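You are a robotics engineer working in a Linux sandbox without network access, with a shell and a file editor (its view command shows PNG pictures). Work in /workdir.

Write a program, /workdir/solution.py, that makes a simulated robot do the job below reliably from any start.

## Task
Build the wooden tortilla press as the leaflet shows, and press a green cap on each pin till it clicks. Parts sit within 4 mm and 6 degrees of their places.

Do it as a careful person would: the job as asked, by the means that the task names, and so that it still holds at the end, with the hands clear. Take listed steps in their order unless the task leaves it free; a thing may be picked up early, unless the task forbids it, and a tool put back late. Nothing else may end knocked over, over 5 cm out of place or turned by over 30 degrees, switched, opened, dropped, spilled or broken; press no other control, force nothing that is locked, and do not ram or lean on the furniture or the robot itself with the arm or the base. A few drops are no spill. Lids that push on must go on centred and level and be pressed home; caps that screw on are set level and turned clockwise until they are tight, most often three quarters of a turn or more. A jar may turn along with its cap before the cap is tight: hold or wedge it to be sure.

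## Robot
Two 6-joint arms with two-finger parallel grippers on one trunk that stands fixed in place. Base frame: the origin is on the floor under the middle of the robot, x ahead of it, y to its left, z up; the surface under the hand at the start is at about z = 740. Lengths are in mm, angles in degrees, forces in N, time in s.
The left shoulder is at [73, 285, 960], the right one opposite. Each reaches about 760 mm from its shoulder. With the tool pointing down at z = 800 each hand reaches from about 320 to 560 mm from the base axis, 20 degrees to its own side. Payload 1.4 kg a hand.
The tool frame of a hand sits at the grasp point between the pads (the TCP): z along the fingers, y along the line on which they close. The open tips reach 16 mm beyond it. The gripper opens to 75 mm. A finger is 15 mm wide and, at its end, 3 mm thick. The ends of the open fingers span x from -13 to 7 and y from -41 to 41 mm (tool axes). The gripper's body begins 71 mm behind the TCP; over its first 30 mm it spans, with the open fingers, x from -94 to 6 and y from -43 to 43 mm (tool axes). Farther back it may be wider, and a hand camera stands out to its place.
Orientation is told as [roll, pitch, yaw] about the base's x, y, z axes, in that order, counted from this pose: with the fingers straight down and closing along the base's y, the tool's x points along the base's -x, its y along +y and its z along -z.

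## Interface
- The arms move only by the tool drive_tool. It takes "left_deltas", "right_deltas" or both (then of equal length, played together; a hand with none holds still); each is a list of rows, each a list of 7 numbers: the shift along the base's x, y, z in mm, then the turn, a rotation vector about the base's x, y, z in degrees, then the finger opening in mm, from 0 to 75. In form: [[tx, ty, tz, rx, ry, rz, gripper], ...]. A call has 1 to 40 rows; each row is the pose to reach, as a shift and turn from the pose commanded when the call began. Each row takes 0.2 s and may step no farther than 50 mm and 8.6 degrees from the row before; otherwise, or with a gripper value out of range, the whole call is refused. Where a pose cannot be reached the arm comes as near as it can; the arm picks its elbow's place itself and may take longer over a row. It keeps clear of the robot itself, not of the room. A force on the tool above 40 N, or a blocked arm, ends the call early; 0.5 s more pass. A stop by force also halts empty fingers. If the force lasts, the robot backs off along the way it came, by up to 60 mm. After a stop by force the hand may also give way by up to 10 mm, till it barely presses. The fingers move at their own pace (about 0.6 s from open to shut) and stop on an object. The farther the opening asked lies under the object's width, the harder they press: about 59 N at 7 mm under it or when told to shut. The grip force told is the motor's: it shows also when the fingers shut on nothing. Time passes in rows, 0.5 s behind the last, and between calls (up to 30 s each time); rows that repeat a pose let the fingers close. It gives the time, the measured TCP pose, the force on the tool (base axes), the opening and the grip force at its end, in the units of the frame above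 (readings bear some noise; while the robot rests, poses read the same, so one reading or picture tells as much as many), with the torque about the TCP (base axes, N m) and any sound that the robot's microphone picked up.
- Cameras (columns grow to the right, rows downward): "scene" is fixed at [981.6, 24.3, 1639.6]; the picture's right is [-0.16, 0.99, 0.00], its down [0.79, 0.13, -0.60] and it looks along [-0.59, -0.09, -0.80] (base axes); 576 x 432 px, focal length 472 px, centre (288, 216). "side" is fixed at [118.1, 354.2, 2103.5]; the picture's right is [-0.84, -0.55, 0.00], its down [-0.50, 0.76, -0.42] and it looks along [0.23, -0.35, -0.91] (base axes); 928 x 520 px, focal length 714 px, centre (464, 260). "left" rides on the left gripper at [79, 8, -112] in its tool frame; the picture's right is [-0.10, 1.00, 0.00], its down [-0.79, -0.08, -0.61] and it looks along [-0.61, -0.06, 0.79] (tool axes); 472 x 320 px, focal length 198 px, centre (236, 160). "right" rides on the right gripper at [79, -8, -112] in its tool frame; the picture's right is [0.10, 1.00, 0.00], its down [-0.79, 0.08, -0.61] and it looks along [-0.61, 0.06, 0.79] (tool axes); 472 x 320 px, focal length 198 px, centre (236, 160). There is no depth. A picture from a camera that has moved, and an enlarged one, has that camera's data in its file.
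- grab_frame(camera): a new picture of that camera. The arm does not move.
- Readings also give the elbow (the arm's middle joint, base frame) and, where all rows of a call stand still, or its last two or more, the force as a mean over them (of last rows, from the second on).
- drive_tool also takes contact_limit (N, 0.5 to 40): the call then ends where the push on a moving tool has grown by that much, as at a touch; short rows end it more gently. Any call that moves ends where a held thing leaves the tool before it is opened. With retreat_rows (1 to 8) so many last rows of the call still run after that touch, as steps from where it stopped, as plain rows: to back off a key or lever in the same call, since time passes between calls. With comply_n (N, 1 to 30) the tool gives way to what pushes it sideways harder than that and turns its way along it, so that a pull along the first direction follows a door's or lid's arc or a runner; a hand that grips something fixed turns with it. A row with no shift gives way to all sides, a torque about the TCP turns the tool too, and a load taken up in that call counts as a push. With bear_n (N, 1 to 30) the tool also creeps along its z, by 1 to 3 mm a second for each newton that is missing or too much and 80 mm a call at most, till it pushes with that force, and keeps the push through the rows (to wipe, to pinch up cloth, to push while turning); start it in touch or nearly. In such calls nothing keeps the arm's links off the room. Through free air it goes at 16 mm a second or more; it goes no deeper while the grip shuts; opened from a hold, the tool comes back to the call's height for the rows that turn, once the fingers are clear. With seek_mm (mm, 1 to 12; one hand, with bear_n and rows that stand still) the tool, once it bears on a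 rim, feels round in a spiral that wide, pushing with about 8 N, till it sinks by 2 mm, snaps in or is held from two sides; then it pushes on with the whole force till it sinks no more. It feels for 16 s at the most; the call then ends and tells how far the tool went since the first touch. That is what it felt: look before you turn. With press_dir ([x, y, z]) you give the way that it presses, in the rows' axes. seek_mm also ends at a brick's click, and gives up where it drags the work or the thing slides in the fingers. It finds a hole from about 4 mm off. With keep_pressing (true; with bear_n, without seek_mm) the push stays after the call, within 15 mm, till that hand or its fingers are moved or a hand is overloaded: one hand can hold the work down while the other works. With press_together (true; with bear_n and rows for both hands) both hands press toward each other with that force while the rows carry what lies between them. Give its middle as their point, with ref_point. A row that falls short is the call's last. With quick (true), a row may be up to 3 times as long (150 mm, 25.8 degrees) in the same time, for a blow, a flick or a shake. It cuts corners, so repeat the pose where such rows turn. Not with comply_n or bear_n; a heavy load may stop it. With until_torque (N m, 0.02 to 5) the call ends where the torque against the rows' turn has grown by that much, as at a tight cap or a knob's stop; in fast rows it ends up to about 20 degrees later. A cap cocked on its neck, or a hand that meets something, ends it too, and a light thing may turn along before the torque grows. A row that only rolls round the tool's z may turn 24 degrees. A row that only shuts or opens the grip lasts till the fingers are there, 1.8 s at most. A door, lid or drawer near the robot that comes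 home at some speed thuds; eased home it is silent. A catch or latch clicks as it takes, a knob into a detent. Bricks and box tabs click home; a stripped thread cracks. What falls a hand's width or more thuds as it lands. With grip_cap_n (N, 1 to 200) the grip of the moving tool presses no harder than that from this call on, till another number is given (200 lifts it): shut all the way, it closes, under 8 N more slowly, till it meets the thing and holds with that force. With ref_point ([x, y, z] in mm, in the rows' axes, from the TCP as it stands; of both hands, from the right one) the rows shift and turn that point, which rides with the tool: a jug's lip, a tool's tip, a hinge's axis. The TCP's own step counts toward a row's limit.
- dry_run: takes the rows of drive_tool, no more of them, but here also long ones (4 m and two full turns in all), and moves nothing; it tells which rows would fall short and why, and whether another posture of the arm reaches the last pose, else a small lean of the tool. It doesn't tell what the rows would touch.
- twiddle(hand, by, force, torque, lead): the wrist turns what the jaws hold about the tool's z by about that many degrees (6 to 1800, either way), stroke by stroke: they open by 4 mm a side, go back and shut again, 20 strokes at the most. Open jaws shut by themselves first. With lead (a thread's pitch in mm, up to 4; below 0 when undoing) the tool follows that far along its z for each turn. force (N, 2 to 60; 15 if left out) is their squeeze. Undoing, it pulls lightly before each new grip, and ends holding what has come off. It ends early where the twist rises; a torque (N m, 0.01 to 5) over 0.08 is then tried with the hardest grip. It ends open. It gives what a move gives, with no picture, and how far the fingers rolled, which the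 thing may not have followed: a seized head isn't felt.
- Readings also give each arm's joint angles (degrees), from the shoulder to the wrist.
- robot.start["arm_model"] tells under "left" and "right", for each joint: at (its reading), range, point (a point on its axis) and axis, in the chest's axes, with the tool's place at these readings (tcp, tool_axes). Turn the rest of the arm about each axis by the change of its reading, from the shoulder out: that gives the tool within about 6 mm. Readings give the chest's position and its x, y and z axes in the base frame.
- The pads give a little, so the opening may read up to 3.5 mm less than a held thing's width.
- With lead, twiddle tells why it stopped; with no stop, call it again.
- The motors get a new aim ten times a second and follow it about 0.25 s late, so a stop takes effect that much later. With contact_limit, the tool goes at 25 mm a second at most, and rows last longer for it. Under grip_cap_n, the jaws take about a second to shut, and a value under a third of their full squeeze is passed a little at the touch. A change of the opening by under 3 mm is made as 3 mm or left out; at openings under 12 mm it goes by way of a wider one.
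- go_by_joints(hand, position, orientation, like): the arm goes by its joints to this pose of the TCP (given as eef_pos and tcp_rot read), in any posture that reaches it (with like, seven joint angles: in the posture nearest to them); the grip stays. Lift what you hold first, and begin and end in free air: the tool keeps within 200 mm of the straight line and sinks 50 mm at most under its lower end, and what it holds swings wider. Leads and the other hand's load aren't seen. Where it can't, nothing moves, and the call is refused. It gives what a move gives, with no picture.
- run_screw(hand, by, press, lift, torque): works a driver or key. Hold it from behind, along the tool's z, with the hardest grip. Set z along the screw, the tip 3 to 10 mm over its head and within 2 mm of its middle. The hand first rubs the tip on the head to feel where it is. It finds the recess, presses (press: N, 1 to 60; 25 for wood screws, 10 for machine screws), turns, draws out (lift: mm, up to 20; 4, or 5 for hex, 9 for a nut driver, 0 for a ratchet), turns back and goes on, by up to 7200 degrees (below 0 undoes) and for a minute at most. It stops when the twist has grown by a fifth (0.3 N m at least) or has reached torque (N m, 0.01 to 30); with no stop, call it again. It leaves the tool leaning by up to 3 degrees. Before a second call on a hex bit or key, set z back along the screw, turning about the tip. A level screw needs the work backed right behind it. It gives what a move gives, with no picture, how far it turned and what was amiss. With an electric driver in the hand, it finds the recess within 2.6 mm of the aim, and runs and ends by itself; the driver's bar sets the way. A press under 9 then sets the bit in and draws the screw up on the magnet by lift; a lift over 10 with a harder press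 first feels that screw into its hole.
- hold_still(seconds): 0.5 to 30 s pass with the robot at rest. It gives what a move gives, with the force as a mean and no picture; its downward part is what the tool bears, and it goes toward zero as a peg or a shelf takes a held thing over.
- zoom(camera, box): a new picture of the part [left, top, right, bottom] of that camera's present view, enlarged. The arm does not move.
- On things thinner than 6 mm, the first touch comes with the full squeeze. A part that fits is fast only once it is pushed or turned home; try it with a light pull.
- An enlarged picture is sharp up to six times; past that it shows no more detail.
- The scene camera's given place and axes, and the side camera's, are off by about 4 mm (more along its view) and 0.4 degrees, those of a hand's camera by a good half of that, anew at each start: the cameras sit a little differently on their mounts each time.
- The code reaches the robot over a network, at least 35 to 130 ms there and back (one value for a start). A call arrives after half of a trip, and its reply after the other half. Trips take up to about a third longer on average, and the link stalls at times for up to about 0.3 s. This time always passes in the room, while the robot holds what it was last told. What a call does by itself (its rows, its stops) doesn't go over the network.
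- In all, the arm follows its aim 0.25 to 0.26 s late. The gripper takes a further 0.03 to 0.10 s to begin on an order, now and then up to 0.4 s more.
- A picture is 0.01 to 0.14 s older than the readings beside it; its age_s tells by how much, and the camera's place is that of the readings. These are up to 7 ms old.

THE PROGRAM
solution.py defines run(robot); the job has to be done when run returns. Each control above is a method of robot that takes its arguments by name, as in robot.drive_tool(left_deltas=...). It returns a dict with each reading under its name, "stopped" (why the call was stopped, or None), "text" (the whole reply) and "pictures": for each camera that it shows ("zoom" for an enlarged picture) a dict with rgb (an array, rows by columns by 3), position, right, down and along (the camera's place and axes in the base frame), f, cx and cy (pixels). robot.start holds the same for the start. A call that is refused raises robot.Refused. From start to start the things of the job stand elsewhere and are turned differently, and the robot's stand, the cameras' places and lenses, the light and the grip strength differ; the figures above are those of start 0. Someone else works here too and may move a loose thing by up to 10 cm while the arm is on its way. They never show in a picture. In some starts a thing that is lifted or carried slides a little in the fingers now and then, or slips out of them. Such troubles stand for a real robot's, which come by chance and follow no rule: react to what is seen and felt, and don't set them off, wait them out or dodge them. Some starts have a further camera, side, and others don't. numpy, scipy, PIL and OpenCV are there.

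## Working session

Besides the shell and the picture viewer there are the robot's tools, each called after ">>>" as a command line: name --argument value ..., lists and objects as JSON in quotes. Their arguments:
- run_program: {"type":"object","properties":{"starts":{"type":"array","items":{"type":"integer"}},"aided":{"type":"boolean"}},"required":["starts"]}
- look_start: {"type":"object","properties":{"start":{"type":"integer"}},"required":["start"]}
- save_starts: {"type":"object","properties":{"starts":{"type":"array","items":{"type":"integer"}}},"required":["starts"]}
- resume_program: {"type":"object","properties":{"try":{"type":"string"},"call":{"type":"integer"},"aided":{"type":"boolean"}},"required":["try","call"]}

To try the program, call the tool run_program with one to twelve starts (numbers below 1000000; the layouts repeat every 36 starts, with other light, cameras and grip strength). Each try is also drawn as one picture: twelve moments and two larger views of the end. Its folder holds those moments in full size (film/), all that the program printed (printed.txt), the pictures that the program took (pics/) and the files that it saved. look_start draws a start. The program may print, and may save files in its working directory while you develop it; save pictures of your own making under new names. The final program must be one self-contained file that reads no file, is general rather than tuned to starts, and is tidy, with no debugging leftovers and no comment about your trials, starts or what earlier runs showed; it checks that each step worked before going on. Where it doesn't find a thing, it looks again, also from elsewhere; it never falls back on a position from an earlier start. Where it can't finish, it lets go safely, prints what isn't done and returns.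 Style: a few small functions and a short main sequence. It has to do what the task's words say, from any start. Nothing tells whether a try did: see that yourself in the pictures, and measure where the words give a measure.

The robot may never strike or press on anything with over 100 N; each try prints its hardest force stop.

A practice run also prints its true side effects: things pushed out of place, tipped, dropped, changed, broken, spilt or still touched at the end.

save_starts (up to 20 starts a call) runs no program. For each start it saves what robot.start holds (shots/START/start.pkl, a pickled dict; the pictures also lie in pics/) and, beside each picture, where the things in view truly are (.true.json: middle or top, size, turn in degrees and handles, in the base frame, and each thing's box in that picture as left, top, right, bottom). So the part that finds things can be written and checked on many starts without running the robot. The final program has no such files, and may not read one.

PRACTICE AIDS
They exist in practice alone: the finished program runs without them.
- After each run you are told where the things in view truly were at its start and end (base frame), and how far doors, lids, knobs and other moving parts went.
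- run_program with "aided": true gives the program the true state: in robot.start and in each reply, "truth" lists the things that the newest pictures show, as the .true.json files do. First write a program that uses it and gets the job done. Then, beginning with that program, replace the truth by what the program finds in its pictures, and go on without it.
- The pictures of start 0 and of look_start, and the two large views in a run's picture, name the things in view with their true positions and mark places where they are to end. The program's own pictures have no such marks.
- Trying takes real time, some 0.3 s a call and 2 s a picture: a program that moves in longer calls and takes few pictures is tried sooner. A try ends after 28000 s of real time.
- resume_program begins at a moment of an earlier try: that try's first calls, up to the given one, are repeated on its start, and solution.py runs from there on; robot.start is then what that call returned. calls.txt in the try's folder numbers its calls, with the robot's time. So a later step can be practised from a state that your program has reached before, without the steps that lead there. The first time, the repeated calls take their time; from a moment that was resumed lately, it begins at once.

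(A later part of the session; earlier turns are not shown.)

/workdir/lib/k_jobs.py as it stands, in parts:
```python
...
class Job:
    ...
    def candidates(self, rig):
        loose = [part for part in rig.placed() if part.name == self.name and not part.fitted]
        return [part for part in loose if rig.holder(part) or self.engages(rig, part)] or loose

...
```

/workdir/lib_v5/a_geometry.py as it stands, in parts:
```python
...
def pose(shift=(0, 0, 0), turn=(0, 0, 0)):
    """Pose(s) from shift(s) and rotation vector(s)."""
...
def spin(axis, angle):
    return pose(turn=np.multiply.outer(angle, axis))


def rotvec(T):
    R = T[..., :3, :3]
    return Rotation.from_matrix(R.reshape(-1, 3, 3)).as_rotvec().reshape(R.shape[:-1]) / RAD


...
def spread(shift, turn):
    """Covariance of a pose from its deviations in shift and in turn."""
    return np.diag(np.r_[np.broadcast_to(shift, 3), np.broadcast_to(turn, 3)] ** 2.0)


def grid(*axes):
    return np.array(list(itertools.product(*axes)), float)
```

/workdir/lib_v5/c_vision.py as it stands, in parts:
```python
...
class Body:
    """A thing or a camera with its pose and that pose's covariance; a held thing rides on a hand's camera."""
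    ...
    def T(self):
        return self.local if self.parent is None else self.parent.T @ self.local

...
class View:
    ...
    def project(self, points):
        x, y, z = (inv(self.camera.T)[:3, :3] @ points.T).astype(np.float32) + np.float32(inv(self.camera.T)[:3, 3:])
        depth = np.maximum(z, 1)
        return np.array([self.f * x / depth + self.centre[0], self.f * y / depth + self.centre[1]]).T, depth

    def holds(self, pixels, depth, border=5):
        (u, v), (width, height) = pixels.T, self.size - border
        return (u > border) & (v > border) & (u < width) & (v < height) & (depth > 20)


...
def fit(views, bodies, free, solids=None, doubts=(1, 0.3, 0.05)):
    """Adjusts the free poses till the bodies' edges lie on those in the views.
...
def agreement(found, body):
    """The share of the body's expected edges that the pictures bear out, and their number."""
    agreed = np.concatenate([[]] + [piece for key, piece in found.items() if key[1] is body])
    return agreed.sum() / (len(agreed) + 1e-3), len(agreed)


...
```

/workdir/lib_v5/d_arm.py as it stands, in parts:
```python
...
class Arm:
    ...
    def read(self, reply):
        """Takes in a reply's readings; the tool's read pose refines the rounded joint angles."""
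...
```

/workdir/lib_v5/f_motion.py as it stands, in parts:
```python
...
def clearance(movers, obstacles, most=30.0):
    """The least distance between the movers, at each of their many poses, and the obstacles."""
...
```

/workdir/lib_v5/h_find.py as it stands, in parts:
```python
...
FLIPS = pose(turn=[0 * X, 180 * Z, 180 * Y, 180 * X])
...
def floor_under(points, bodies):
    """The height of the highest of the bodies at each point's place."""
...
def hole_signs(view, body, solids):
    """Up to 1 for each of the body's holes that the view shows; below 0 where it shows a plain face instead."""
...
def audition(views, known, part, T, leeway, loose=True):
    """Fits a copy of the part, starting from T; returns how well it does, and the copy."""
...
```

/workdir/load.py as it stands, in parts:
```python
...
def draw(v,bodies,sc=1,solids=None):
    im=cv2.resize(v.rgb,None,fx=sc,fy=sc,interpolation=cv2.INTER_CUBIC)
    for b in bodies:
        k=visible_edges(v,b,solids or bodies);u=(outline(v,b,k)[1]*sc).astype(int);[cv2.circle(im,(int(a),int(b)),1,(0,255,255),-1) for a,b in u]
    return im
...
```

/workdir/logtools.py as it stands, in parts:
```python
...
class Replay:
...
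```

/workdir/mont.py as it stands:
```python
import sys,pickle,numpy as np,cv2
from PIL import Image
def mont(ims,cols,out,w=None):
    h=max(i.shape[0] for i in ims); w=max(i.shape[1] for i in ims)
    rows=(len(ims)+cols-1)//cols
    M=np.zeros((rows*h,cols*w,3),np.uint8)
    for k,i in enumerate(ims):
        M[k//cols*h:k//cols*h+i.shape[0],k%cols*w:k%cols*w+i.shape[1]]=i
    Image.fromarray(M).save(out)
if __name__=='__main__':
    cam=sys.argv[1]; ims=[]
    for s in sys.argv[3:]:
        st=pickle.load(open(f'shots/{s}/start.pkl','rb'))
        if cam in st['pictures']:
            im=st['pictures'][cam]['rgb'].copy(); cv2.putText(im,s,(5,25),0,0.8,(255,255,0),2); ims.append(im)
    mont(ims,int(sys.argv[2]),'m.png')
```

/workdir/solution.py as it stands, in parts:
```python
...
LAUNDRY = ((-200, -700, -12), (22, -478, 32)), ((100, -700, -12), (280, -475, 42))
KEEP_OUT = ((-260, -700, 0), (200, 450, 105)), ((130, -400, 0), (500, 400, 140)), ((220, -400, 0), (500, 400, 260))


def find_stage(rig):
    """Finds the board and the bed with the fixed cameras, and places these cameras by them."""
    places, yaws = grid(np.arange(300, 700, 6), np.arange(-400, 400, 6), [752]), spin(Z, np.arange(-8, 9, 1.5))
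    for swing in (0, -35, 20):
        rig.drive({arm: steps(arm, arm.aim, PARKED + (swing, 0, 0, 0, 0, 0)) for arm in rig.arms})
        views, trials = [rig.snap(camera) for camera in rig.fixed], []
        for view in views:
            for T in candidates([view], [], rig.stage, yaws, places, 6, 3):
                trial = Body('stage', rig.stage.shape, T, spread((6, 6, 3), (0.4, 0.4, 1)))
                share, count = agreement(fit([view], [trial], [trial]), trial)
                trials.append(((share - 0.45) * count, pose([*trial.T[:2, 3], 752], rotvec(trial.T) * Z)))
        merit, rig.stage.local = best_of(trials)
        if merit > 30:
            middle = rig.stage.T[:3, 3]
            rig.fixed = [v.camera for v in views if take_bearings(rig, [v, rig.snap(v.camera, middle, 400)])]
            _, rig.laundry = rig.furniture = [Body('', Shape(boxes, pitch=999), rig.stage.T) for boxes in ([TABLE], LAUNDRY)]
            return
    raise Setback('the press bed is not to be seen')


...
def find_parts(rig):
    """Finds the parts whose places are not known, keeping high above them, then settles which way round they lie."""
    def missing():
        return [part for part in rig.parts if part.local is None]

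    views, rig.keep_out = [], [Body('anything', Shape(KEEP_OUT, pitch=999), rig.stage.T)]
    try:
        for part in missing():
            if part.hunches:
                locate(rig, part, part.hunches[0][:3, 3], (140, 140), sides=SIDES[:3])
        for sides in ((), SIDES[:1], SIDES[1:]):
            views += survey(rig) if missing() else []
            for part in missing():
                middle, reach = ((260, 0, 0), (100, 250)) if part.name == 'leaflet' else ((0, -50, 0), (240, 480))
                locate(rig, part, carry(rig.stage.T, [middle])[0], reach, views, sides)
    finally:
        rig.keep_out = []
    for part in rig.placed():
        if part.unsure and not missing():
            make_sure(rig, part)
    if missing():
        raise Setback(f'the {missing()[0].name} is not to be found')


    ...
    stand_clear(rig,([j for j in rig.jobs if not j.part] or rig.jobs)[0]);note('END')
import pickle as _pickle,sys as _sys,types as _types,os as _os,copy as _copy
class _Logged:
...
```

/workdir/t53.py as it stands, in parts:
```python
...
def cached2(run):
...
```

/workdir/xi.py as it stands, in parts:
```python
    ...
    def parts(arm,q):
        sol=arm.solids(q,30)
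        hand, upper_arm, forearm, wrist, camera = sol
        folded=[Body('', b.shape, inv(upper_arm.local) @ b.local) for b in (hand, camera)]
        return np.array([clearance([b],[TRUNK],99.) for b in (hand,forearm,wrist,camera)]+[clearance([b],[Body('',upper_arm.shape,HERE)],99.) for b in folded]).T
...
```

```bash
cd /workdir && cat lib/b_shapes.py | sed -n 1,118p; cat lib/c_vision.py
```

```text
# ---------------------------------------------------------------- shapes

class Shape:
    """Boxes that fill a thing, and points along the edges that a camera sees of it."""

    def __init__(self, boxes, edges=(), step=1.5, pitch=14):
        self.boxes = np.array(boxes, float)
        rows = [np.zeros((0, 12))]
        for number, (a, b, outward, radius, opening) in enumerate(edges):
            count = max(1, round(norm(b - a) / step))
            points = a + np.outer((np.arange(count) + .5) / count, b - a)
            rows.append(np.c_[points, np.tile(np.r_[unit(b - a), outward, radius, opening, number], (count, 1))])
        rows = np.vstack(rows)
        self.points, self.along, self.outward = rows[:, :3], rows[:, 3:6], rows[:, 6:9]
        self.radius, self.opening, self.edge = rows[:, 9], rows[:, 10], rows[:, 11].astype(int)
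        self.flat = ~self.outward.any(1) & (self.radius == 0)
        self.hole = self.points[self.flat].sum(0, keepdims=True) / max(1, self.flat.sum())
        self.core = self.boxes[0].mean(0) + np.ptp(self.boxes[0], axis=0) * grid(*[(-0.25, 0.25)] * 3)
        self.skin = np.unique(np.vstack([box_skin(*box, pitch) for box in self.boxes]), axis=0)
        self.middle, self.half = (self.skin.max(0) + self.skin.min(0)) / 2, np.ptp(self.skin, axis=0) / 2


def box_skin(low, high, pitch):
    points = grid(*(np.linspace(a, b, int(np.ceil((b - a) / pitch)) + 1) for a, b in zip(low, high)))
    return points[((points == low) | (points == high)).any(1)]


def prism(outline, axis, low, high, radius=0.0, ends=(0, 1)):
    """Rounded edges of a convex outline (counter-clockwise about the axis) drawn out from low to high."""
    up = np.eye(3)[axis]
    corners = np.roll(np.c_[np.zeros(len(outline)), outline], axis, 1)
    normals = unit(np.cross(np.roll(corners, -1, 0) - corners, up))
    lines = [(c + low * up, c + high * up, m, n) for c, m, n in zip(corners, normals, np.roll(normals, 1, 0))]
    for end in ends:
        rim = corners + (low, high)[end] * up
        lines += [(a, b, n, (2 * end - 1) * up) for a, b, n in zip(rim, np.roll(rim, -1, 0), normals)]
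    edges = []
    for a, b, m, n in lines:
        inset, trim = radius * (m + n) / (1 + m @ n), radius * unit(b - a)
        edges.append((a - inset + trim, b - inset - trim, unit(m + n), radius, norm(m - n) / 2))
    return edges


def rectangle(low, high):
    return np.array([low[:2], (high[0], low[1]), high[:2], (low[0], high[1])], float)


def block(low, high, radius=0.0, ends=(0, 1)):
    return prism(rectangle(low, high), 2, low[2], high[2], radius, ends)


def polygon(radius, sides):
    angles = (np.arange(sides) + .5) * 2 * np.pi / sides
    return radius * np.c_[np.cos(angles), np.sin(angles)]


def mark(outline, axis, centre):
    """A flat outline on a face: the rim of a hole, or a print."""
    corners = np.roll(np.c_[np.zeros(len(outline)), outline], axis, 1) + centre
    return [(a, b, np.zeros(3), 0, 0) for a, b in zip(corners, np.roll(corners, -1, 0))]


def bore(half, y, z, radius=4.7):
    return [edge for x in (-half, half) for edge in mark(polygon(radius, 12), 0, (x, y, z))]


def rod(start, end, radius):
    return [(start * X, end * X, np.zeros(3), side * radius, 0) for side in (-1, 1)]


def stage_shape():
    """The work board with its rack, stops and pin rests, and the press bed on it."""
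    bed, plank = ((-80, -140, 0), (80, 140, 28)), ((-230, -400, -12), (100, 400, 0))
    blocks = [((27, -390, 0), (63, -175, 13.8)), ((81, -60, 0), (91, 60, 9.6)), ((-91, -60, 0), (-81, 60, 9.6)),
              ((-30, 141, 0), (30, 151, 9.6)), ((-30, -151, 0), (30, -141, 9.6))]
    rests = [((-33, y - 10, 0), (-27, y + 10, 6)) for y in (-210, -280)]
    edges = block(*bed, 1) + block(*plank, 1) + [edge for box in blocks for edge in block(*box, 0.2, ends=[1])]
    edges += mark(polygon(68, 48), 2, (0, 0, 28))
    for x, y in grid((-21.8, 21.8), (-112, 112)):
        edges += mark(rectangle((-7.3, -11.3), (7.3, 11.3)), 2, (x, y, 28))
    for y in (-200, -255, -310, -365):
        edges += mark(rectangle((-7.8, -11.8), (7.8, 11.8)), 2, (45, y, 13.8))
    return Shape([bed, plank] + blocks + rests, edges, 2)


def leaflet_shape():
    face = (-151, -210, -3), (151, 210, 0)
    return Shape([face], block(*face, ends=[1]), 4, 40)


def post_shape(height):
    top, shoulder = height / 2, 23.8 - height / 2
    body, tenon = ((-6.9, -15.85, shoulder), (6.9, 15.85, top)), ((-6.9, -10.75, -top), (6.9, 10.75, shoulder))
    flush = lambda edge: edge[0][2] < shoulder + 1 and abs(edge[0][1] - edge[1][1]) > 20
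    edges = [edge for edge in block(*body, 0.7) if not flush(edge)] + block(*tenon, 0.7, ends=[0])
    return Shape([body, tenon], edges + bore(6.9, 0, top - 17.5))


def lid_shape():
    plate, batten = ((-80, -80, 0), (80, 80, 21.5)), ((-13.9, -72, 21.5), (13.9, 126.7, 46))
    return Shape([plate, batten], block(*plate, 3) + block(*batten, 0.5) + bore(13.9, 112, 33.6))


def lever_shape():
    box = (-14, -138.5, -12), (14, 138.5, 12)
    return Shape([box], block(*box, 2.2) + bore(14, -123.5, 0))


def pin_shape():
    edges = prism(polygon(10.9, 8), 0, -44, -28, 0.8) + rod(-27, 39, 3.85) + mark(polygon(2.2, 8), 0, (44, 0, 0))
    return Shape([((-44, -9, -9), (-28, 9, 9)), ((-28, -3.5, -3.5), (44, 3.5, 3.5))], edges, 1)


def cap_shape():
    edges = prism(polygon(10.9, 8), 0, -9.3, 9.3, 0.6) + mark(polygon(4.4, 12), 0, (-9.3, 0, 0))
    return Shape([((-9.3, -9, -9), (9.3, 9, 9))], edges, 1)


# ---------------------------------------------------------------- measuring in pictures

class Body:
    """A thing or a camera with its pose and that pose's covariance; a held thing rides on a hand's camera."""

    def __init__(self, name, shape=None, local=None, cov=None):
        self.name, self.shape, self.local, self.cov, self.parent = name, shape, local, cov, None

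    @property
    def T(self):
        return self.local if self.parent is None else self.parent.T @ self.local

    def attach(self, parent):
        T = self.T
        self.parent, self.local = parent, T if parent is None else inv(parent.T) @ T


class View:
    """A picture, with the camera that took it and the solids that hid things from it then."""

    def __init__(self, picture, camera, blockers=()):
        self.camera, self.blockers, self.rgb = camera, list(blockers), picture['rgb']
        self.f, self.centre = picture['f'], np.array([picture['cx'], picture['cy']])
        self.size = np.array(self.rgb.shape[1::-1])
        self.image = cv2.GaussianBlur(self.rgb.astype(np.float32), (0, 0), 0.7)

    def project(self, points):
        x, y, z = (inv(self.camera.T)[:3, :3] @ points.T).astype(np.float32) + np.float32(inv(self.camera.T)[:3, 3:])
        depth = np.maximum(z, 1)
        return np.array([self.f * x / depth + self.centre[0], self.f * y / depth + self.centre[1]]).T, depth

    def holds(self, pixels, depth, border=5):
        (u, v), (width, height) = pixels.T, self.size - border
        return (u > border) & (v > border) & (u < width) & (v < height) & (depth > 20)


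def first_hit(eye, points, bodies, shrink=0.0):
    """For each ray from the eye, at which share of the way to its point it first meets one of the bodies."""
    share, ways = np.full(len(points), np.inf), unit(points - eye)
    for body in bodies:
        T = inv(body.T)
        start = T[:3, :3] @ eye + T[:3, 3]
        towards = (body.shape.middle - start) @ T[:3, :3]
        rays = np.flatnonzero((ways @ towards) ** 2 > towards @ towards - body.shape.half @ body.shape.half)
        if len(rays):
            slowness = 1 / (T[:3, :3] @ (points[rays] - eye).T + 1e-9)
            boxes = body.shape.boxes + np.array([[shrink], [-shrink]]) - start
            a, b = (boxes[:, k].T[..., None] * slowness[:, None] for k in (0, 1))
            near, far = functools.reduce(np.maximum, np.minimum(a, b)), functools.reduce(np.minimum, np.maximum(a, b))
            share[rays] = np.minimum(share[rays], np.where((near < far) & (near > 0), near, np.inf).min(0))
    return share


def outline(view, body, chosen=slice(None)):
    """Where the body's rounded edges show: world points, pixels, depths, normals in the picture, blur in mm."""
    shape, T, camera = body.shape, body.T, view.camera.T
    points = carry(T, shape.points[chosen])
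    along, outward = shape.along[chosen] @ T[:3, :3].T, shape.outward[chosen] @ T[:3, :3].T
    across = np.cross(along, unit(points - camera[:3, 3]))
    slant = norm(across, axis=1)
    across = unit(across)
    facing = np.sum(outward * np.cross(along, across), 1)
    crease = facing > shape.opening[chosen] + 1e-6
    side = np.where(np.sum(across * outward, 1, keepdims=True) < 0, -across, across)
    points = points + np.where(crease[:, None], outward, side) * shape.radius[chosen, None]
    shows = (facing >= -shape.opening[chosen]) & (slant > 0.2)
    return points, *view.project(points), unit(across @ camera[:3, :2]), crease * shape.radius[chosen] / 2, shows


def visible_edges(view, body, solids, spacing=5):
    """Numbers of the body's edge points that the view shows, a few pixels apart."""
    points, pixels, depth, _, _, shows = outline(view, body)
    chosen = np.flatnonzero(shows & view.holds(pixels, depth))
    cell = (pixels[chosen] // spacing).astype(int) @ (1, 1000) + body.shape.edge[chosen] * 1000000
    chosen = chosen[np.unique(cell, return_index=True)[1]]
    return chosen[first_hit(view.camera.T[:3, 3], points[chosen], solids + view.blockers, 0.7) > 1]


def edge_peaks(view, pixels, normals, reach, most=6):
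    """Offsets and strengths of the clearest changes of colour across each expected edge."""
    offsets = np.arange(-reach - 1, reach + 1.1, 0.5)
    line = pixels[:, None] + offsets[:, None] * normals[:, None] - 0.5
    beside = (normals[:, ::-1] * (-1.5, 1.5))[:, None]
    colours = sum(cv2.remap(view.image, np.float32(line + k * beside), None, cv2.INTER_LINEAR,
                            borderMode=cv2.BORDER_REPLICATE) for k in (-1, 0, 1)) / 3
    change = (colours[:, 2:] - colours[:, :-2]) / (cv2.blur(colours, (13, 1))[:, 1:-1] + 12)
    grey = change.mean(-1)
    strength = np.sqrt(grey ** 2 + 3 * ((change - grey[..., None]) ** 2).sum(-1))
    before, here, after = strength[:, :-2], strength[:, 1:-1], strength[:, 2:]
    peak = np.where((here > before) & (here >= after) & (here > 0.025), here, 0)
    where = offsets[2:-2] + np.clip((before - after) / np.minimum(before - 2 * here + after, -1e-9), -2, 2) / 4
    best = np.argsort(-peak, 1)[:, :most]
    peak = np.take_along_axis(peak, best, 1)
    return np.take_along_axis(where, best, 1), peak / (peak + 0.12)


def measure(view, body, solids, free, prior, doubt):
    """The body's edge points in a view: how they move with the free poses, and where edges lie near them."""
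    chosen = visible_edges(view, body, solids)
    if not len(chosen):
        return None
    points, pixels, depth, normals, blur, _ = outline(view, body, chosen)
    pull = np.c_[normals, -np.sum((pixels - view.centre) * normals, 1) / view.f] * (view.f / depth)[:, None]
    pull = pull @ view.camera.T[:3, :3].T
    slopes = np.zeros((len(chosen), len(free), 6))
    for mover, sign in ((body, 1), (body.parent, 1), (view.camera, -1)):
        if mover in free:
            R, origin = mover.T[:3, :3], mover.T[:3, 3]
            slopes[:, free.index(mover)] += sign * np.c_[pull @ R, np.cross(points - origin, pull) @ R * RAD]
    slopes = slopes.reshape(len(chosen), -1)
    noise = np.hypot(0.6, (0.15 + blur) * view.f / depth)
    width = np.sqrt(np.sum(slopes @ prior * slopes, 1))
    offsets, strengths = edge_peaks(view, pixels, normals, int(np.clip(2.5 * np.median(np.hypot(noise, doubt * width)) + 1, 3, 40)))
    edge = body.shape.edge[chosen]
    weight = 1 / (1 + np.bincount(edge)[edge] / 6)
    return slopes, offsets, strengths, noise, width, weight


def fit(views, bodies, free, solids=None, doubts=(1, 0.3, 0.05)):
    """Adjusts the free poses till the bodies' edges lie on those in the views.

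    Returns, for each view and body, how well each edge point agrees with the picture.
    """
    prior, starts = block_diag(*[b.cov for b in free]), [b.local for b in free]
    state = np.zeros(len(prior))
    for doubt in doubts:
        found = {(v, b): m for v in views for b in bodies
                 if (m := measure(v, b, solids or bodies, free, prior, doubt))}
        if not found:
            return {}
        slopes, offsets, strengths, noise, width, weight = map(np.concatenate, zip(*found.values()))
        step = np.zeros(len(prior))
        for share in np.linspace(doubt, doubt * 0.3, 8):
            sigma = np.hypot(noise, share * width)
            votes = strengths * np.exp(-0.5 * ((offsets - (slopes @ step)[:, None]) / sigma[:, None]) ** 2)
            votes /= votes.sum(1, keepdims=True) + 0.08
            agreed = votes.sum(1)
            trust = weight / np.hypot(noise, share * width / 3) ** 2
            information = (slopes.T * (agreed * trust)) @ slopes + inv(prior)
            step = np.linalg.solve(information, slopes.T @ (trust * (votes * offsets).sum(1)) - inv(prior) @ state)
        state += step
        for body, start, change in zip(free, starts, state.reshape(-1, 6)):
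            body.local = nudge(start, change)
    for k, body in enumerate(free):
        body.cov = inv(information)[6 * k:6 * k + 6, 6 * k:6 * k + 6]
    pieces = np.split(agreed, np.cumsum([len(m[0]) for m in found.values()])[:-1])
    return dict(zip(found, pieces))


def agreement(found, body):
    """The share of the body's expected edges that the pictures bear out, and their number."""
    agreed = np.concatenate([[]] + [piece for key, piece in found.items() if key[1] is body])
    return agreed.sum() / (len(agreed) + 1e-3), len(agreed)


# ---------------------------------------------------------------- searching in pictures

def edge_maps(view, normals, blur, mask=1):
    """For each direction across an edge, how clearly such an edge passes near each pixel."""
    logs = np.log(view.image + 12)
    grey = logs.mean(-1, keepdims=True)
    logs = np.dstack([grey, (logs - grey) * 1.7])
    dx, dy = cv2.Sobel(logs, -1, 1, 0) / 4, cv2.Sobel(logs, -1, 0, 1) / 4
    xx, xy, yy = (np.einsum('ijk,ijk->ij', a, b) * mask for a, b in ((dx, dx), (dx, dy), (dy, dy)))
    maps = []
    for u, v in normals:
        lead = np.maximum((xx - yy) * (u * u - v * v) + 4 * xy * u * v, 0) / (u * u + v * v + 1e-6) / np.sqrt(xx + yy + 1e-6)
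        clear = cv2.dilate(np.float32(lead / (lead + 0.1)), np.ones((2 * int(blur - 0.3) + 1,) * 2))
        maps.append(cv2.GaussianBlur(clear, (0, 0), 0.7 * blur))
    return maps


def swivel(view, bodies):
    """Turns the view's camera, within its doubt, to where the bodies' edges agree best with the picture."""
    found = [outline(view, body, visible_edges(view, body, bodies, 12)) for body in bodies]
    points, normals = (np.vstack([f[k] for f in found]) for k in (0, 3))
    if len(points) < 20:
        return
    local = carry(inv(view.camera.T), points)
    span = 2.5 * np.sqrt(np.diag(view.camera.cov)[3:] + np.diag(view.camera.cov)[:3].max() / (np.median(local[:, 2]) * RAD) ** 2)
    pitch = 2.5 / view.f / RAD
    turns = grid(*(np.arange(-np.ceil(s / p), np.ceil(s / p) + 1) * p for s, p in zip(span, (pitch, pitch, 2.5 * pitch))))
    seen = np.float32(local) @ np.float32(pose(turn=turns)[:, :3, :3])
    pixels = np.clip(view.f * seen[..., :2] / seen[..., 2:] + view.centre, 0, view.size - 1).astype(int)
    direction = np.round(np.arctan2(normals[:, 1], normals[:, 0]) * 8 / np.pi).astype(int) % 8
    scores = np.array(edge_maps(view, spin(Z, np.arange(8) * 22.5)[:, :2, 0], 2))[direction, pixels[..., 1], pixels[..., 0]].mean(1)
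    view.camera.local = view.camera.local @ pose(turn=turns[scores.argmax()])
```

```bash
cd /workdir && cat > t54.py <<'E'
exec(open('t53.py').read().split("if __name__")[0])
rig,views,th=cached2(sys.argv[1])
lever=rig.parts[2];known=[rig.stage]+rig.parts[:2]
T0=lever.T
for s in range(-50,51,5):
    m,t=audition(views,known,lever,T0@pose(s*Y),spread((4,4,2),(2,2,8)))
    print(s,round(m,3),t.T[:3,3],round(agreement(fit(views,[t],[],known+[t],(0.05,)),t)[0],3) if 0 else '',round(sum(hole_signs(v,t,known+[t]) for v in views),2))
ims=[]
for v in views:
    u,d=v.project(np.array([[340,-130,765.]]))
    if v.holds(u,d,30)[0]:
        im=draw(v,[lever],2,known+[lever]);u=(u[0]*2).astype(int);im=np.pad(im,((200,200),(200,200),(0,0)));ims.append(im[u[1]+40:u[1]+360,u[0]+40:u[0]+360])
print(len(ims));ims=(ims+[ims[0]*0]*12)[:12]
cv2.imwrite('m.png',np.vstack([np.hstack(ims[k:k+4]) for k in range(0,12,4)])[...,::-1])
E
time python3 t54.py 036_start55
```

```text
-50 0.0 [344.65 -86.25 760.55]  0
-45 0.0 [344.64 -86.25 760.57]  0
-40 0.425 [345.36 -83.94 763.86]  -0.39
-35 0.706 [348.32 -48.23 763.97]  0.31
-30 0.0 [348.52 -39.45 761.87]  0
-25 0.0 [348.54 -37.17 761.38]  0
-20 0.0 [348.54 -37.17 761.56]  0
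-15 0.0 [348.51 -37.18 761.33]  0
-10 0.0 [348.54 -37.07 761.59]  0
-5 0.743 [349.59 -31.04 763.17]  0.33
0 0.742 [349.52 -30.87 763.18]  0.34
5 0.811 [350.99 -21.93 763.97]  0.62
10 0.715 [351.84  -9.99 763.85]  -0.4
15 0.99 [352.59  -1.61 763.89]  1.15
20 0.991 [352.59  -1.6  763.89]  1.15
25 0.99 [352.59  -1.59 763.89]  1.15
30 0.99 [352.59  -1.59 763.89]  1.15
35 0.99 [352.59  -1.59 763.89]  1.15
40 0.99 [352.59  -1.59 763.89]  1.15
45 0.99 [352.59  -1.59 763.89]  1.15
50 0.99 [352.59  -1.58 763.89]  1.15
11
real	0m4.062s
user	0m4.076s
sys	0m0.122s
```

```bash
cd /workdir && time python3 t53.py 036_start61; grep -E "^[0-9]+ (cap|lid|lever|pin|leaflet|tall|short|JOB|SETB)" runs/036_start61/notes.txt | cut -c1-200 | head -32
```

```text
short post [ 457.05 -189.81  789.  ] -104.0 0
short post [ 536.05 -102.81  789.  ] 2.0 0
tall post [ 525.05 -144.81  802.  ] 136.0 0
tall post [ 342.05 -251.81  802.  ] 96.0 0
press lid [384.05 389.19 775.  ] -74.0 0
press lever [270.05  81.19 764.  ] 104.0 0
hinge pin [ 386.05 -104.81  762.  ] -90.0 90
hinge pin [ 386.05 -174.81  762.  ] -90.0 90
pin cap [ 287.05 -104.81  762.  ] -90.0 90
pin cap [ 287.05 -174.81  762.  ] -90.0 90
folded teal t-shirt [ 364.05 -467.81  771.  ] -89.0 0
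folded white t-shirt [ 362.05 -464.81  750.  ] -91.0 0
tortilla press work board [378.05 105.19 753.  ] -90.0 0
press bed [443.05 105.19 766.  ] -90.0 0
yellow t-shirt [ 611.05 -450.81  768.  ] None None
leaflet [715.05  72.19 873.  ] -105.0 0
leaflet [694.45  77.8  875.68] 0.78 0.78
lid [390.65 367.51 751.63] 0.92 0.92
lever [269.48  81.56 763.57] 0.8 0.05
pin [ 385.6  -104.75  761.43] 0.77 0.77
pin [ 385.48 -174.78  761.96] 0.76 0.5
cap [ 286.66 -104.43  762.34] 0.81 0.05
cap [ 286.62 -174.54  762.38] 0.79 0.05
tall post [ 341.19 -251.72  802.29] 0.88 0.3
tall post [ 524.5  -145.11  802.65] 0.88 0.38
short post [ 535.82 -103.13  789.7 ] 0.88 0.38
short post [427.44 -41.38 776.72] 0.61 0.61
5 JOB tall post (21.8, -112, 54.1) 0
40 leaflet [0.  0.8 0.3 0.  0.6 0.8 0.3 0.5 0.4 0.4 0.3 0.4 0.3 0.8 0.8 0.5 0.5] 0
40 lid [0.  0.9 0.9 0.  0.6 0.9 0.6 0.  0.6 0.9 0.6 0.6 0.  0.9 0.  0.  0. ] 0.0
40 lever [0.  0.6 0.8 0.8 0.7 0.6 0.8 0.6 0.5 0.6 0.8 0.6 0.  0.8 0.7 0.8 0.8] 0.76
40 pin [0.  0.8 0.8 0.  0.5 0.4 0.  0.5 0.  0.4 0.4 0.  0.3 0.8 0.  0.  0.8] 0.0
40 pin [0.  0.8 0.5 0.4 0.3 0.  0.7 0.  0.3 0.6 0.3 0.  0.  0.8 0.3 0.3 0.8] 0.27
40 cap [0.  0.7 0.8 0.3 0.3 0.4 0.  0.6 0.3 0.4 0.4 0.  0.4 0.5 0.8 0.6 0.8 0.4 0.3 0.  0.5 0.6 0.2 0.2 0.2 0.2 0.2 0.2 0.2 0.3 0.3 0.2 0.3 0.2 0.2 0.1 0.1 0.5 0.2 0.2 0.2 0.8 0.8 0.8 0.8] 0.76
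40 cap [0.  0.7 0.3 0.3 0.4 0.  0.  0.5 0.8 0.4 0.3 0.2 0.2 0.2 0.2 0.2 0.2 0.2 0.3 0.3 0.2 0.3 0.2 0.2 0.1 0.1 0.5 0.2 0.2 0.2 0.2 0.2 0.2 0.7 0.2 0.  0.2 0.2 0.2 0.3 0.2 0.8 0.7 0.7 0.8] 0.74
40 tall post [0.  0.9 0.9 0.9 0.3 0.9 0.9 0.4 0.4 0.4 0.4 0.  0.  0.9 0.9 0.6 0.6] 0.58
40 tall post [0.  0.9 0.3 0.9 0.9 0.4 0.  0.  0.3 0.5 0.3 0.4 0.4 0.9 0.9 0.5 0.5] 0.5
40 short post [0.  0.9 0.  0.4 0.  0.  0.4 0.5 0.  0.  0.6 0.  0.3 0.9 0.9 0.5 0.5] 0.5
40 short post [0.  0.  0.4 0.  0.  0.4 0.5 0.  0.  0.6 0.  0.3 0.4 0.  0.  0.6 0.6] 0.0
45 lever [0.  1.  1.  1.  1.  0.  1.  0.  0.  1.  0.  0.  0.  1.  1.  0.9 1.  0.9] 0.86
48 cap [0.  0.8 0.4 0.8 0.5 0.5 0.6 0.5 0.8 0.2 0.4 0.3 0.  0.2 0.3 0.3 0.3 0.3 0.2 0.3 0.  0.2 0.2 0.2 0.2 0.  0.3 0.4 0.  0.4 0.3 0.3 0.2 0.2 0.2 0.3 0.1 0.1 0.2 0.3 0.2 0.3 0.8 0.7 0.7 0.8] 0.65
51 cap [0.  0.8 0.5 0.8 0.5 0.6 0.6 0.5 0.8 0.6 0.4 0.6 0.3 0.3 0.4 0.  0.5 0.5 0.3 0.3 0.1 0.2 0.2 0.2 0.  0.2 0.2 0.  0.  0.2 0.3 0.  0.6 0.  0.2 0.2 0.2 0.2 0.4 0.2 0.2 0.2 0.8 0.7 0.7 0.8] 0.69
56 short post [0.  0.3 0.4 0.2 0.1 0.1 0.2 0.2 0.1 0.4 0.  0.3 0.  0.2 0.5 0.4 0.2 0.2 0.2 0.  0.  0.  0.3 0.2 0.1 0.3 0.3 0.3 0.2 0.3 0.5 0.5 0.2 0.2] 0.22
61 short post [ 0.   0.2  0.3  0.2  0.4  0.1  0.   0.   0.1  0.1  0.   0.2  0.1  0.   0.   0.   0.4  0.4  0.3  0.4  0.1  0.   0.1  0.   0.4  0.   0.1  0.   0.  -0.   0.3  0.   0.   0. ] 0.0
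66 short post [ 0.   0.1  0.2  0.   0.   0.4  0.1  0.   0.2  0.   0.   0.   0.1 -0.   0.4  0.4  0.3  0.3  0.3  0.   0.4  0.2  0.   0.   0.5  0.   0.   0.1  0.1  0.1  0.5  0.5  0.3  0.3] 0.31
70 short post [0.  0.1 0.1 0.  0.5 0.  0.  0.1 0.  0.  0.3 0.1 0.2 0.2 0.4 0.4 0.  0.  0.3 0.  0.4 0.1 0.  0.2 0.  0.  0.  0.  0.1 0.  0.  0.  0.  0. ] 0.0
70 SETBACK the short post is not to be found
70 JOB tall post (21.8, -112, 54.1) 1
75 short post [0.  0.5 0.4 0.  0.3 0.  0.3 0.  0.4 0.  0.  0.  0.5 0.  0.5 0.  0.  0.  0.4 0.  0.  0.5 0.  0.  0.4 0.  0.4 0.  0.  0.  0.  0.  0.  0. ] 0.0
78 short post [0.  0.4 0.  0.2 0.  0.3 0.  0.  0.  0.4 0.  0.  0.  0.  0.4 0.  0.3 0.3 0.4 0.  0.3 0.  0.  0.  0.  0.  0.4 0.  0.  0.  0.  0.  0.  0. ] 0.0
83 short post [0.  0.5 0.  0.  0.4 0.  0.  0.  0.1 0.  0.  0.4 0.  0.3 0.  0.  0.3 0.3 0.  0.  0.  0.  0.5 0.  0.  0.  0.  0.  0.  0.  0.  0.  0.  0. ] 0.0
118 short post [0.  0.5 0.  0.  0.  0.4 0.  0.3 0.5 0.  0.  0.5 0.  0.4 0.6 0.6 0.7 0.7] 0.58
121 short post [0.  0.7 0.6 0.6 0.4 0.5 0.3 0.4 0.3 0.5 0.4 0.4 0.4 0.5 0.7 0.6 0.5 0.6] 0.55
183 SETBACK the tall post is not where it should be
183 JOB tall post (21.8, -112, 54.1) 2
189 tall post [0.  0.6 0.6 0.5 0.3 0.4 0.  0.2 0.2 0.  0.5 0.3 0.  0.4 0.4 0.  0.  0.  0.  0.4 0.3 0.4 0.5 0.4 0.3 0.4 0.4 0.3 0.5 0.5 0.3 0.  0.  0.  0. ] 0.0
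194 tall post [0.  0.5 0.5 0.5 0.  0.5 0.1 0.3 0.3 0.  0.2 0.3 0.  0.4 0.  0.  0.  0.  0.  0.4 0.2 0.2 0.3 0.4 0.5 0.3 0.2 0.3 0.4 0.4 0.4 0.  0.  0.  0. ] 0.0
199 tall post [0.  0.6 0.6 0.5 0.2 0.3 0.4 0.4 0.3 0.4 0.  0.2 0.2 0.  0.  0.  0.  0.  0. ] 0.0
204 tall post [0.  0.9 0.  0.  0.5 0.  0.5 0.  0.2 0.  0.  0.  0.  0.3 0.  0.  0.  0. ] 0.0
real	0m50.273s
user	1m7.285s
sys	0m2.347s
```

View /workdir/runs/036_start61/pics/000_scene.png

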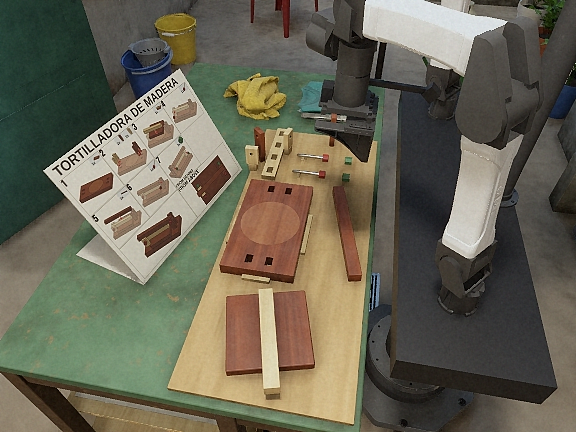

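```bash
cd /workdir && cat > t54.py <<'E'
exec(open('t53.py').read().split("if __name__")[0])
rig,views,th=cached2(sys.argv[1])
part=rig.parts[-1];known=[rig.stage]+rig.parts[:-1]
for yaw in (-104,-14):
  for flip in FLIPS[::2]:
    m,t=audition(views,known,part,pose((457,-190,789.5),yaw*Z)@flip,spread((4,4,2),(2,2,8)));print(yaw,m,t.T[:3,3],rotvec(t.T))
    if m>0.5: good=t
m,good=audition(views,known,part,pose((457,-190,789.5),-104*Z),spread((4,4,2),(2,2,8)),loose=False);print(m,good.T[:3,3],clearance([Body('',part.shape,good.T[None])],known))
ims=[]
for v in views:
    u,d=v.project(good.T[None,:3,3])
    if v.holds(u,d,10)[0]:
        im=draw(v,[good],2,known+[good]);u=(u[0]*2).astype(int);im=np.pad(im,((200,200),(200,200),(0,0)));ims.append(im[u[1]+40:u[1]+360,u[0]+40:u[0]+360])
print(len(ims));ims=(ims+[ims[0]*0]*12)[:12]
cv2.imwrite('m.png',np.vstack([np.hstack(ims[k:k+4]) for k in range(0,12,4)])[...,::-1])
size=4;places = grid(np.arange(400,560,4),np.arange(-300,0,4),[0]).astype(float);places[:,2]=floor_under(places,[rig.stage]+rig.furniture)
turned = (spin(Z, np.arange(0, 360, part.yaw_step))[:, None] @ part.rests).reshape(-1, 4, 4)
for T in candidates(views,known,part,turned,places,4,30): print(T[:3,3],T[:3,2],T[:3,0],round(audition(views,known,part,T,spread((4,4,2),(2,2,8)))[0],2))
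E
time python3 t54.py 036_start61
```

```text
-104 0.0 [ 461.92 -188.94  779.9 ] [   0.87    2.03 -108.83]
-104 0.0 [ 464.85 -188.58  769.9 ] [-143.1  -106.04  -16.49]
-14 0.8283939477924015 [ 456.77 -189.9   789.63] [ -0.15  -0.36 -14.26]
-14 0.474870124714015 [ 457.17 -192.85  789.34] [ 21.42 176.23   4.41]
0.3645784233059681 [ 461.92 -188.94  779.9 ] [-3.]
10
[404.   -48.   767.85] [ 1. -0.  0.] [-0. -1.  0.] 0.0
[468.   -48.   767.85] [-1.    0.07  0.  ] [0.07 1.   0.  ] 0.0
[400.  -48.  789.3] [ 0.  0. -1.] [-0.14  0.99  0.  ] 0.0
[456.   -48.   767.85] [-1.    0.07  0.  ] [0.07 1.   0.  ] 0.0
[ 424.  -128.   758.9] [0. 1. 0.] [-0. -0.  1.] 0.0
[428.  -48.  789.3] [-0.  0. -1.] [-0. -1.  0.] 0.0
[444.   -48.   767.85] [-1.    0.07  0.  ] [0.07 1.   0.  ] 0.0
[416.  -48.  789.3] [0. 0. 1.] [ 0.21 -0.98  0.  ] 0.0
[424.   -48.   767.85] [-1.  0.  0.] [-0. -1.  0.] 0.0
[420.  -96.  758.9] [-0.48 -0.88  0.  ] [0. 0. 1.] 0.21
[ 452.  -216.   789.3] [ 0. -0. -1.] [1. 0. 0.] 0.26
[ 432.  -176.   758.9] [ 0.96 -0.29  0.  ] [ 0. -0. -1.] 0.0
[ 428.  -108.   758.9] [-0.75  0.66  0.  ] [ 0. -0.  1.] 0.0
[480.   -48.   767.85] [-1.    0.07  0.  ] [0.07 1.   0.  ] 0.0
[400.  -96.  789.3] [ 0.  0. -1.] [-0.14  0.99  0.  ] 0.41
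[ 432.  -188.   758.9] [-1.    0.08  0.  ] [ 0. -0.  1.] 0.0
[ 432.  -160.   758.9] [-0.98 -0.21  0.  ] [0. 0. 1.] 0.0
[452.  -76.  758.9] [0. 1. 0.] [-0. -0.  1.] 0.0
[ 424.  -184.   758.9] [-0.54  0.84  0.  ] [-0.  0. -1.] 0.14
[440.  -48.  789.3] [-0.  0. -1.] [-0. -1.  0.] 0.0
[420.  -76.  758.9] [-0.48 -0.88  0.  ] [0. 0. 1.] 0.0
[412.  -76.  758.9] [-0. -1.  0.] [-0. -0. -1.] 0.0
[ 444.   -200.    767.85] [0.08 1.   0.  ] [ 1.   -0.08  0.  ] 0.3
[ 456.   -212.    767.85] [ 0. -1.  0.] [1. 0. 0.] 0.0
[ 428.  -196.   758.9] [-0.75  0.66  0.  ] [ 0. -0.  1.] 0.44
[ 460.  -212.   758.9] [-0.28 -0.96  0.  ] [0. 0. 1.] 0.0
[ 420.  -116.   758.9] [-0.41  0.91  0.  ] [ 0. -0.  1.] 0.0
[ 436.  -192.   758.9] [0.88 0.48 0.  ] [-0. -0.  1.] 0.0
[432.  -96.  758.9] [-1.  0.  0.] [0. 0. 1.] 0.0
[ 428.   -188.    767.85] [ 0.65 -0.76  0.  ] [-0.76 -0.65  0.  ] 0.0
real	0m5.680s
user	0m6.929s
sys	0m0.245s
```

View /workdir/m.png

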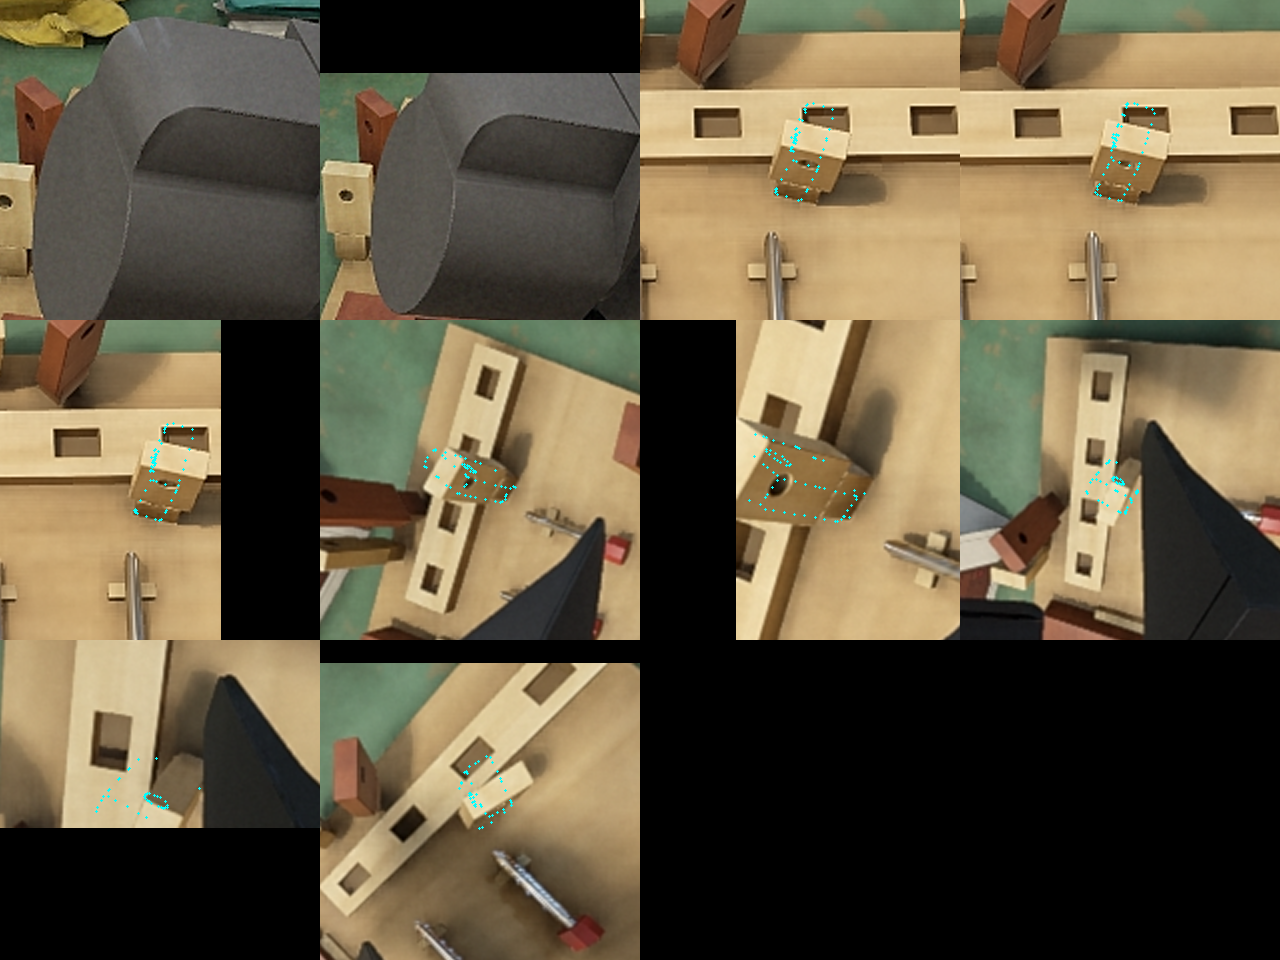

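```bash
cd /workdir && rm -f cache/pins.pkl; ls cache | tr '\n' ' '; echo; ls runs | tr '\n' ' '; df -h . | tail -1; cat t11.py par.sh mkworld.py
```

```text
015_start38.pkl 015_start40.pkl 015_start42.pkl 015_start43.pkl 015_start45.pkl 015_start45.png 015_start47.pkl 015_start47.png 015_start75.pkl 015_start75.png 015_start77.pkl 015_start77.png 016_start36.pkl 016_start49.pkl 016_start50.pkl 016_start51.pkl 016_start52.pkl 016_start53.pkl 036_start55.pkl 036_start61.pkl body.pkl body2.pkl w015_start38.pkl w015_start40.pkl w015_start42.pkl w015_start43.pkl w015_start45.pkl w015_start47.pkl w015_start75.pkl w015_start77.pkl w016_start36.pkl w016_start49.pkl w016_start50.pkl w016_start51.pkl w016_start52.pkl w016_start53.pkl 
001_start0 004_start0 005_start0 006_start0 006_start1 006_start2 006_start4 007_start0 008_start0 009_start0 010_start0 011_start0 012_start0 013_start0 014_start0 015_start109 015_start38 015_start40 015_start42 015_start43 015_start44 015_start45 015_start46 015_start47 015_start72 015_start75 015_start77 016_start36 016_start37 016_start44 016_start46 016_start48 016_start49 016_start50 016_start51 016_start52 016_start53 017_start36 017_start40 017_start42 018_start40 019_start40 020_start40 021_start40 022_start36 022_start38 022_start42 022_start45 023_start0 024_start43 024_start47 024_start77 025_start36 026_start42 026_start43 026_start45 026_start47 026_start75 026_start77 027_start47 028_start47 029_start111 029_start73 029_start74 029_start76 029_start79 029_start80 029_start82 029_start84 029_start85 029_start86 029_start87 029_start89 030_start80 031_start18 031_start19 031_start20 031_start21 031_start22 031_start23 031_start24 031_start25 032_start21 033_start21 034_start21 035_start20 036_start54 036_start55 036_start57 036_start58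 036_start59 036_start61 /dev/vda        252G  6.9G   75G   9% /
exec(open('load.py').read())
N=[];note=lambda *a:N.append(a)
def world(run):
    rig,views,th=cached(run);S,L=pickle.load(open(f'cache/w{run}.pkl','rb'));rig.setbacks=0
    rig.parts=make_parts();rig.keep_out=[];_,rig.laundry=rig.furniture=[Body('',Shape(b,pitch=999),rig.stage.T) for b in([TABLE],LAUNDRY)]
    for p,l in zip(rig.parts,L): p.local=l
    return rig
if __name__=='__main__':
  for run in sys.argv[1:] or RUNS:
    rig=world(run);out=[];t=time.time();used=[]
    for job in leaflet_steps():
        parts=[p for p in rig.parts if p.name==job.name and p not in used];m=best_move(rig,parts,job)
        if not m:
            try: d=best_drag(rig,parts,job);out.append(f'DRAG {d[3].round()}');d[1].local=moved(d[1].local,d[3]);m=best_move(rig,parts,job)
            except Setback: pass
        p=m.part if m else parts[0];used.append(p);p.local=job.seat(rig);job.part=p
        out.append(job.name[:3]+(f' {m.arm.name[0]}{m.cost:.1f}'+(f'/{m.skew}' if m.skew else '') if m else ' NONE'))
    print(run[4:],rig.stage.T[:2,3].round(),' | '.join(out),round(time.time()-t),flush=True)
#!/bin/bash
# usage: par.sh script.py  -> runs it on all cached worlds with two processes
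export OMP_NUM_THREADS=1 OPENBLAS_NUM_THREADS=1; R=($(ls cache/0*.pkl | xargs -n1 basename | sed 's/.pkl//')); h=$(( ${#R[@]} / 2 ))
python3 $1 ${R[@]:0:$h} > /tmp/a.txt 2>&1 &  python3 $1 ${R[@]:$h} > /tmp/b.txt 2>&1; wait; cat /tmp/a.txt /tmp/b.txt
exec(open('load.py').read())
def note(*a): pass
def fresh(): return [make_leaflet(),make_lid(),make_lever(),make_pin(),make_pin(),make_cap(),make_cap()]+[make_post(*a) for a in [('tall',99.8,DARK)]*2+[('short',74.6,LIGHT)]*2]
for run in sys.argv[1:] or RUNS:
    rig,views,th=cached(run);S=rig.stage.T;rig.parts=fresh();out=[];t0=time.time()
    for p in rig.parts:
        best,merit,lead=find(rig,p,views,*((carry(S,[(260,0,0)])[0],(100,250)) if p.name=='leaflet' else (carry(S,[(0,-50,0)])[0],(240,480))))
        if merit<.6: out.append(f'MISSING {p.name} {merit:.2f}');continue
        p.local=best.local
        c=carry(p.T,[p.shape.middle])[0];m=[x['p']-c for x in th if {'pin':'hinge'}.get(p.name,p.name) in x['name']]
        out.append(f"{p.name[:3]} {min(map(norm,m),default=0):.0f}/{merit:.2f}"+('?'*int(lead<.06)))
    print(run,*out,round(time.time()-t0),flush=True);pickle.dump((S,[p.local for p in rig.parts]),open(f'cache/w{run}.pkl','wb'))
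```

```bash
cd /workdir && mkdir -p views && cat > t55.py <<'E'
# caches the survey views of runs (replayed with the run's own solution.py) with truth -> views/RUN.pkl
import sys
exec(open('load.py').read())
def note(*a): pass
for run in sys.argv[1:]:
  try:
    G={};src=open(f'runs/{run}/solution.py').read().split('import pickle as _pickle')[0];exec(src,G);G['note']=note
    R=Replay(run);rig=G['Rig'](R);G['find_stage'](rig)
    rig.keep_out=[G['Body']('anything', G['Shape'](G['KEEP_OUT'], pitch=999), rig.stage.T)]
    views=G['survey'](rig)
    th={}
    for r in [R.start]+[l[2] for l in R.L[:R.i]]:
        t=r.get('truth') or [];t=t['things'] if isinstance(t,dict) else t
        for x in t:
            if 'centre' in x: th[(x['name'],tuple(np.round(np.array(x['centre'])/10)))]=x
    th=list(th.values());bed=np.array([t['centre'] for t in th if t['name']=='press bed'][0])-(0,0,14)
    for t in th: t['p']=np.array(t['centre'])-bed+rig.stage.T[:3,3]
    V=[(dict(rgb=v.rgb,f=v.f,cx=v.centre[0],cy=v.centre[1]),v.camera.name,v.camera.T,v.camera.cov,[(b.shape.boxes,b.T) for b in v.blockers]) for v in views]
    pickle.dump((rig.stage.T,V,th),open(f'views/{run}.pkl','wb'));print(run,len(views),len(th))
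  except BaseException as e: print(run,'ERR',repr(e))
E
python3 t55.py $(ls runs | grep -E "^(026|029|031|036)") 2>&1 | tr '\n' ';'
```

```text
026_start42 24 16;026_start43 24 16;026_start45 24 16;026_start47 24 16;026_start75 24 16;026_start77 24 16;029_start111 24 16;029_start73 24 16;029_start74 24 16;029_start76 24 16;029_start79 24 16;029_start80 24 16;029_start82 24 16;029_start84 24 16;029_start85 24 16;029_start86 24 16;029_start87 24 16;029_start89 24 16;031_start18 24 16;031_start19 24 16;031_start20 24 16;031_start21 24 16;031_start22 24 16;031_start23 24 16;031_start24 24 16;031_start25 24 16;036_start54 24 16;036_start55 24 16;036_start57 24 16;036_start58 24 16;036_start59 24 16;036_start61 24 16;
```

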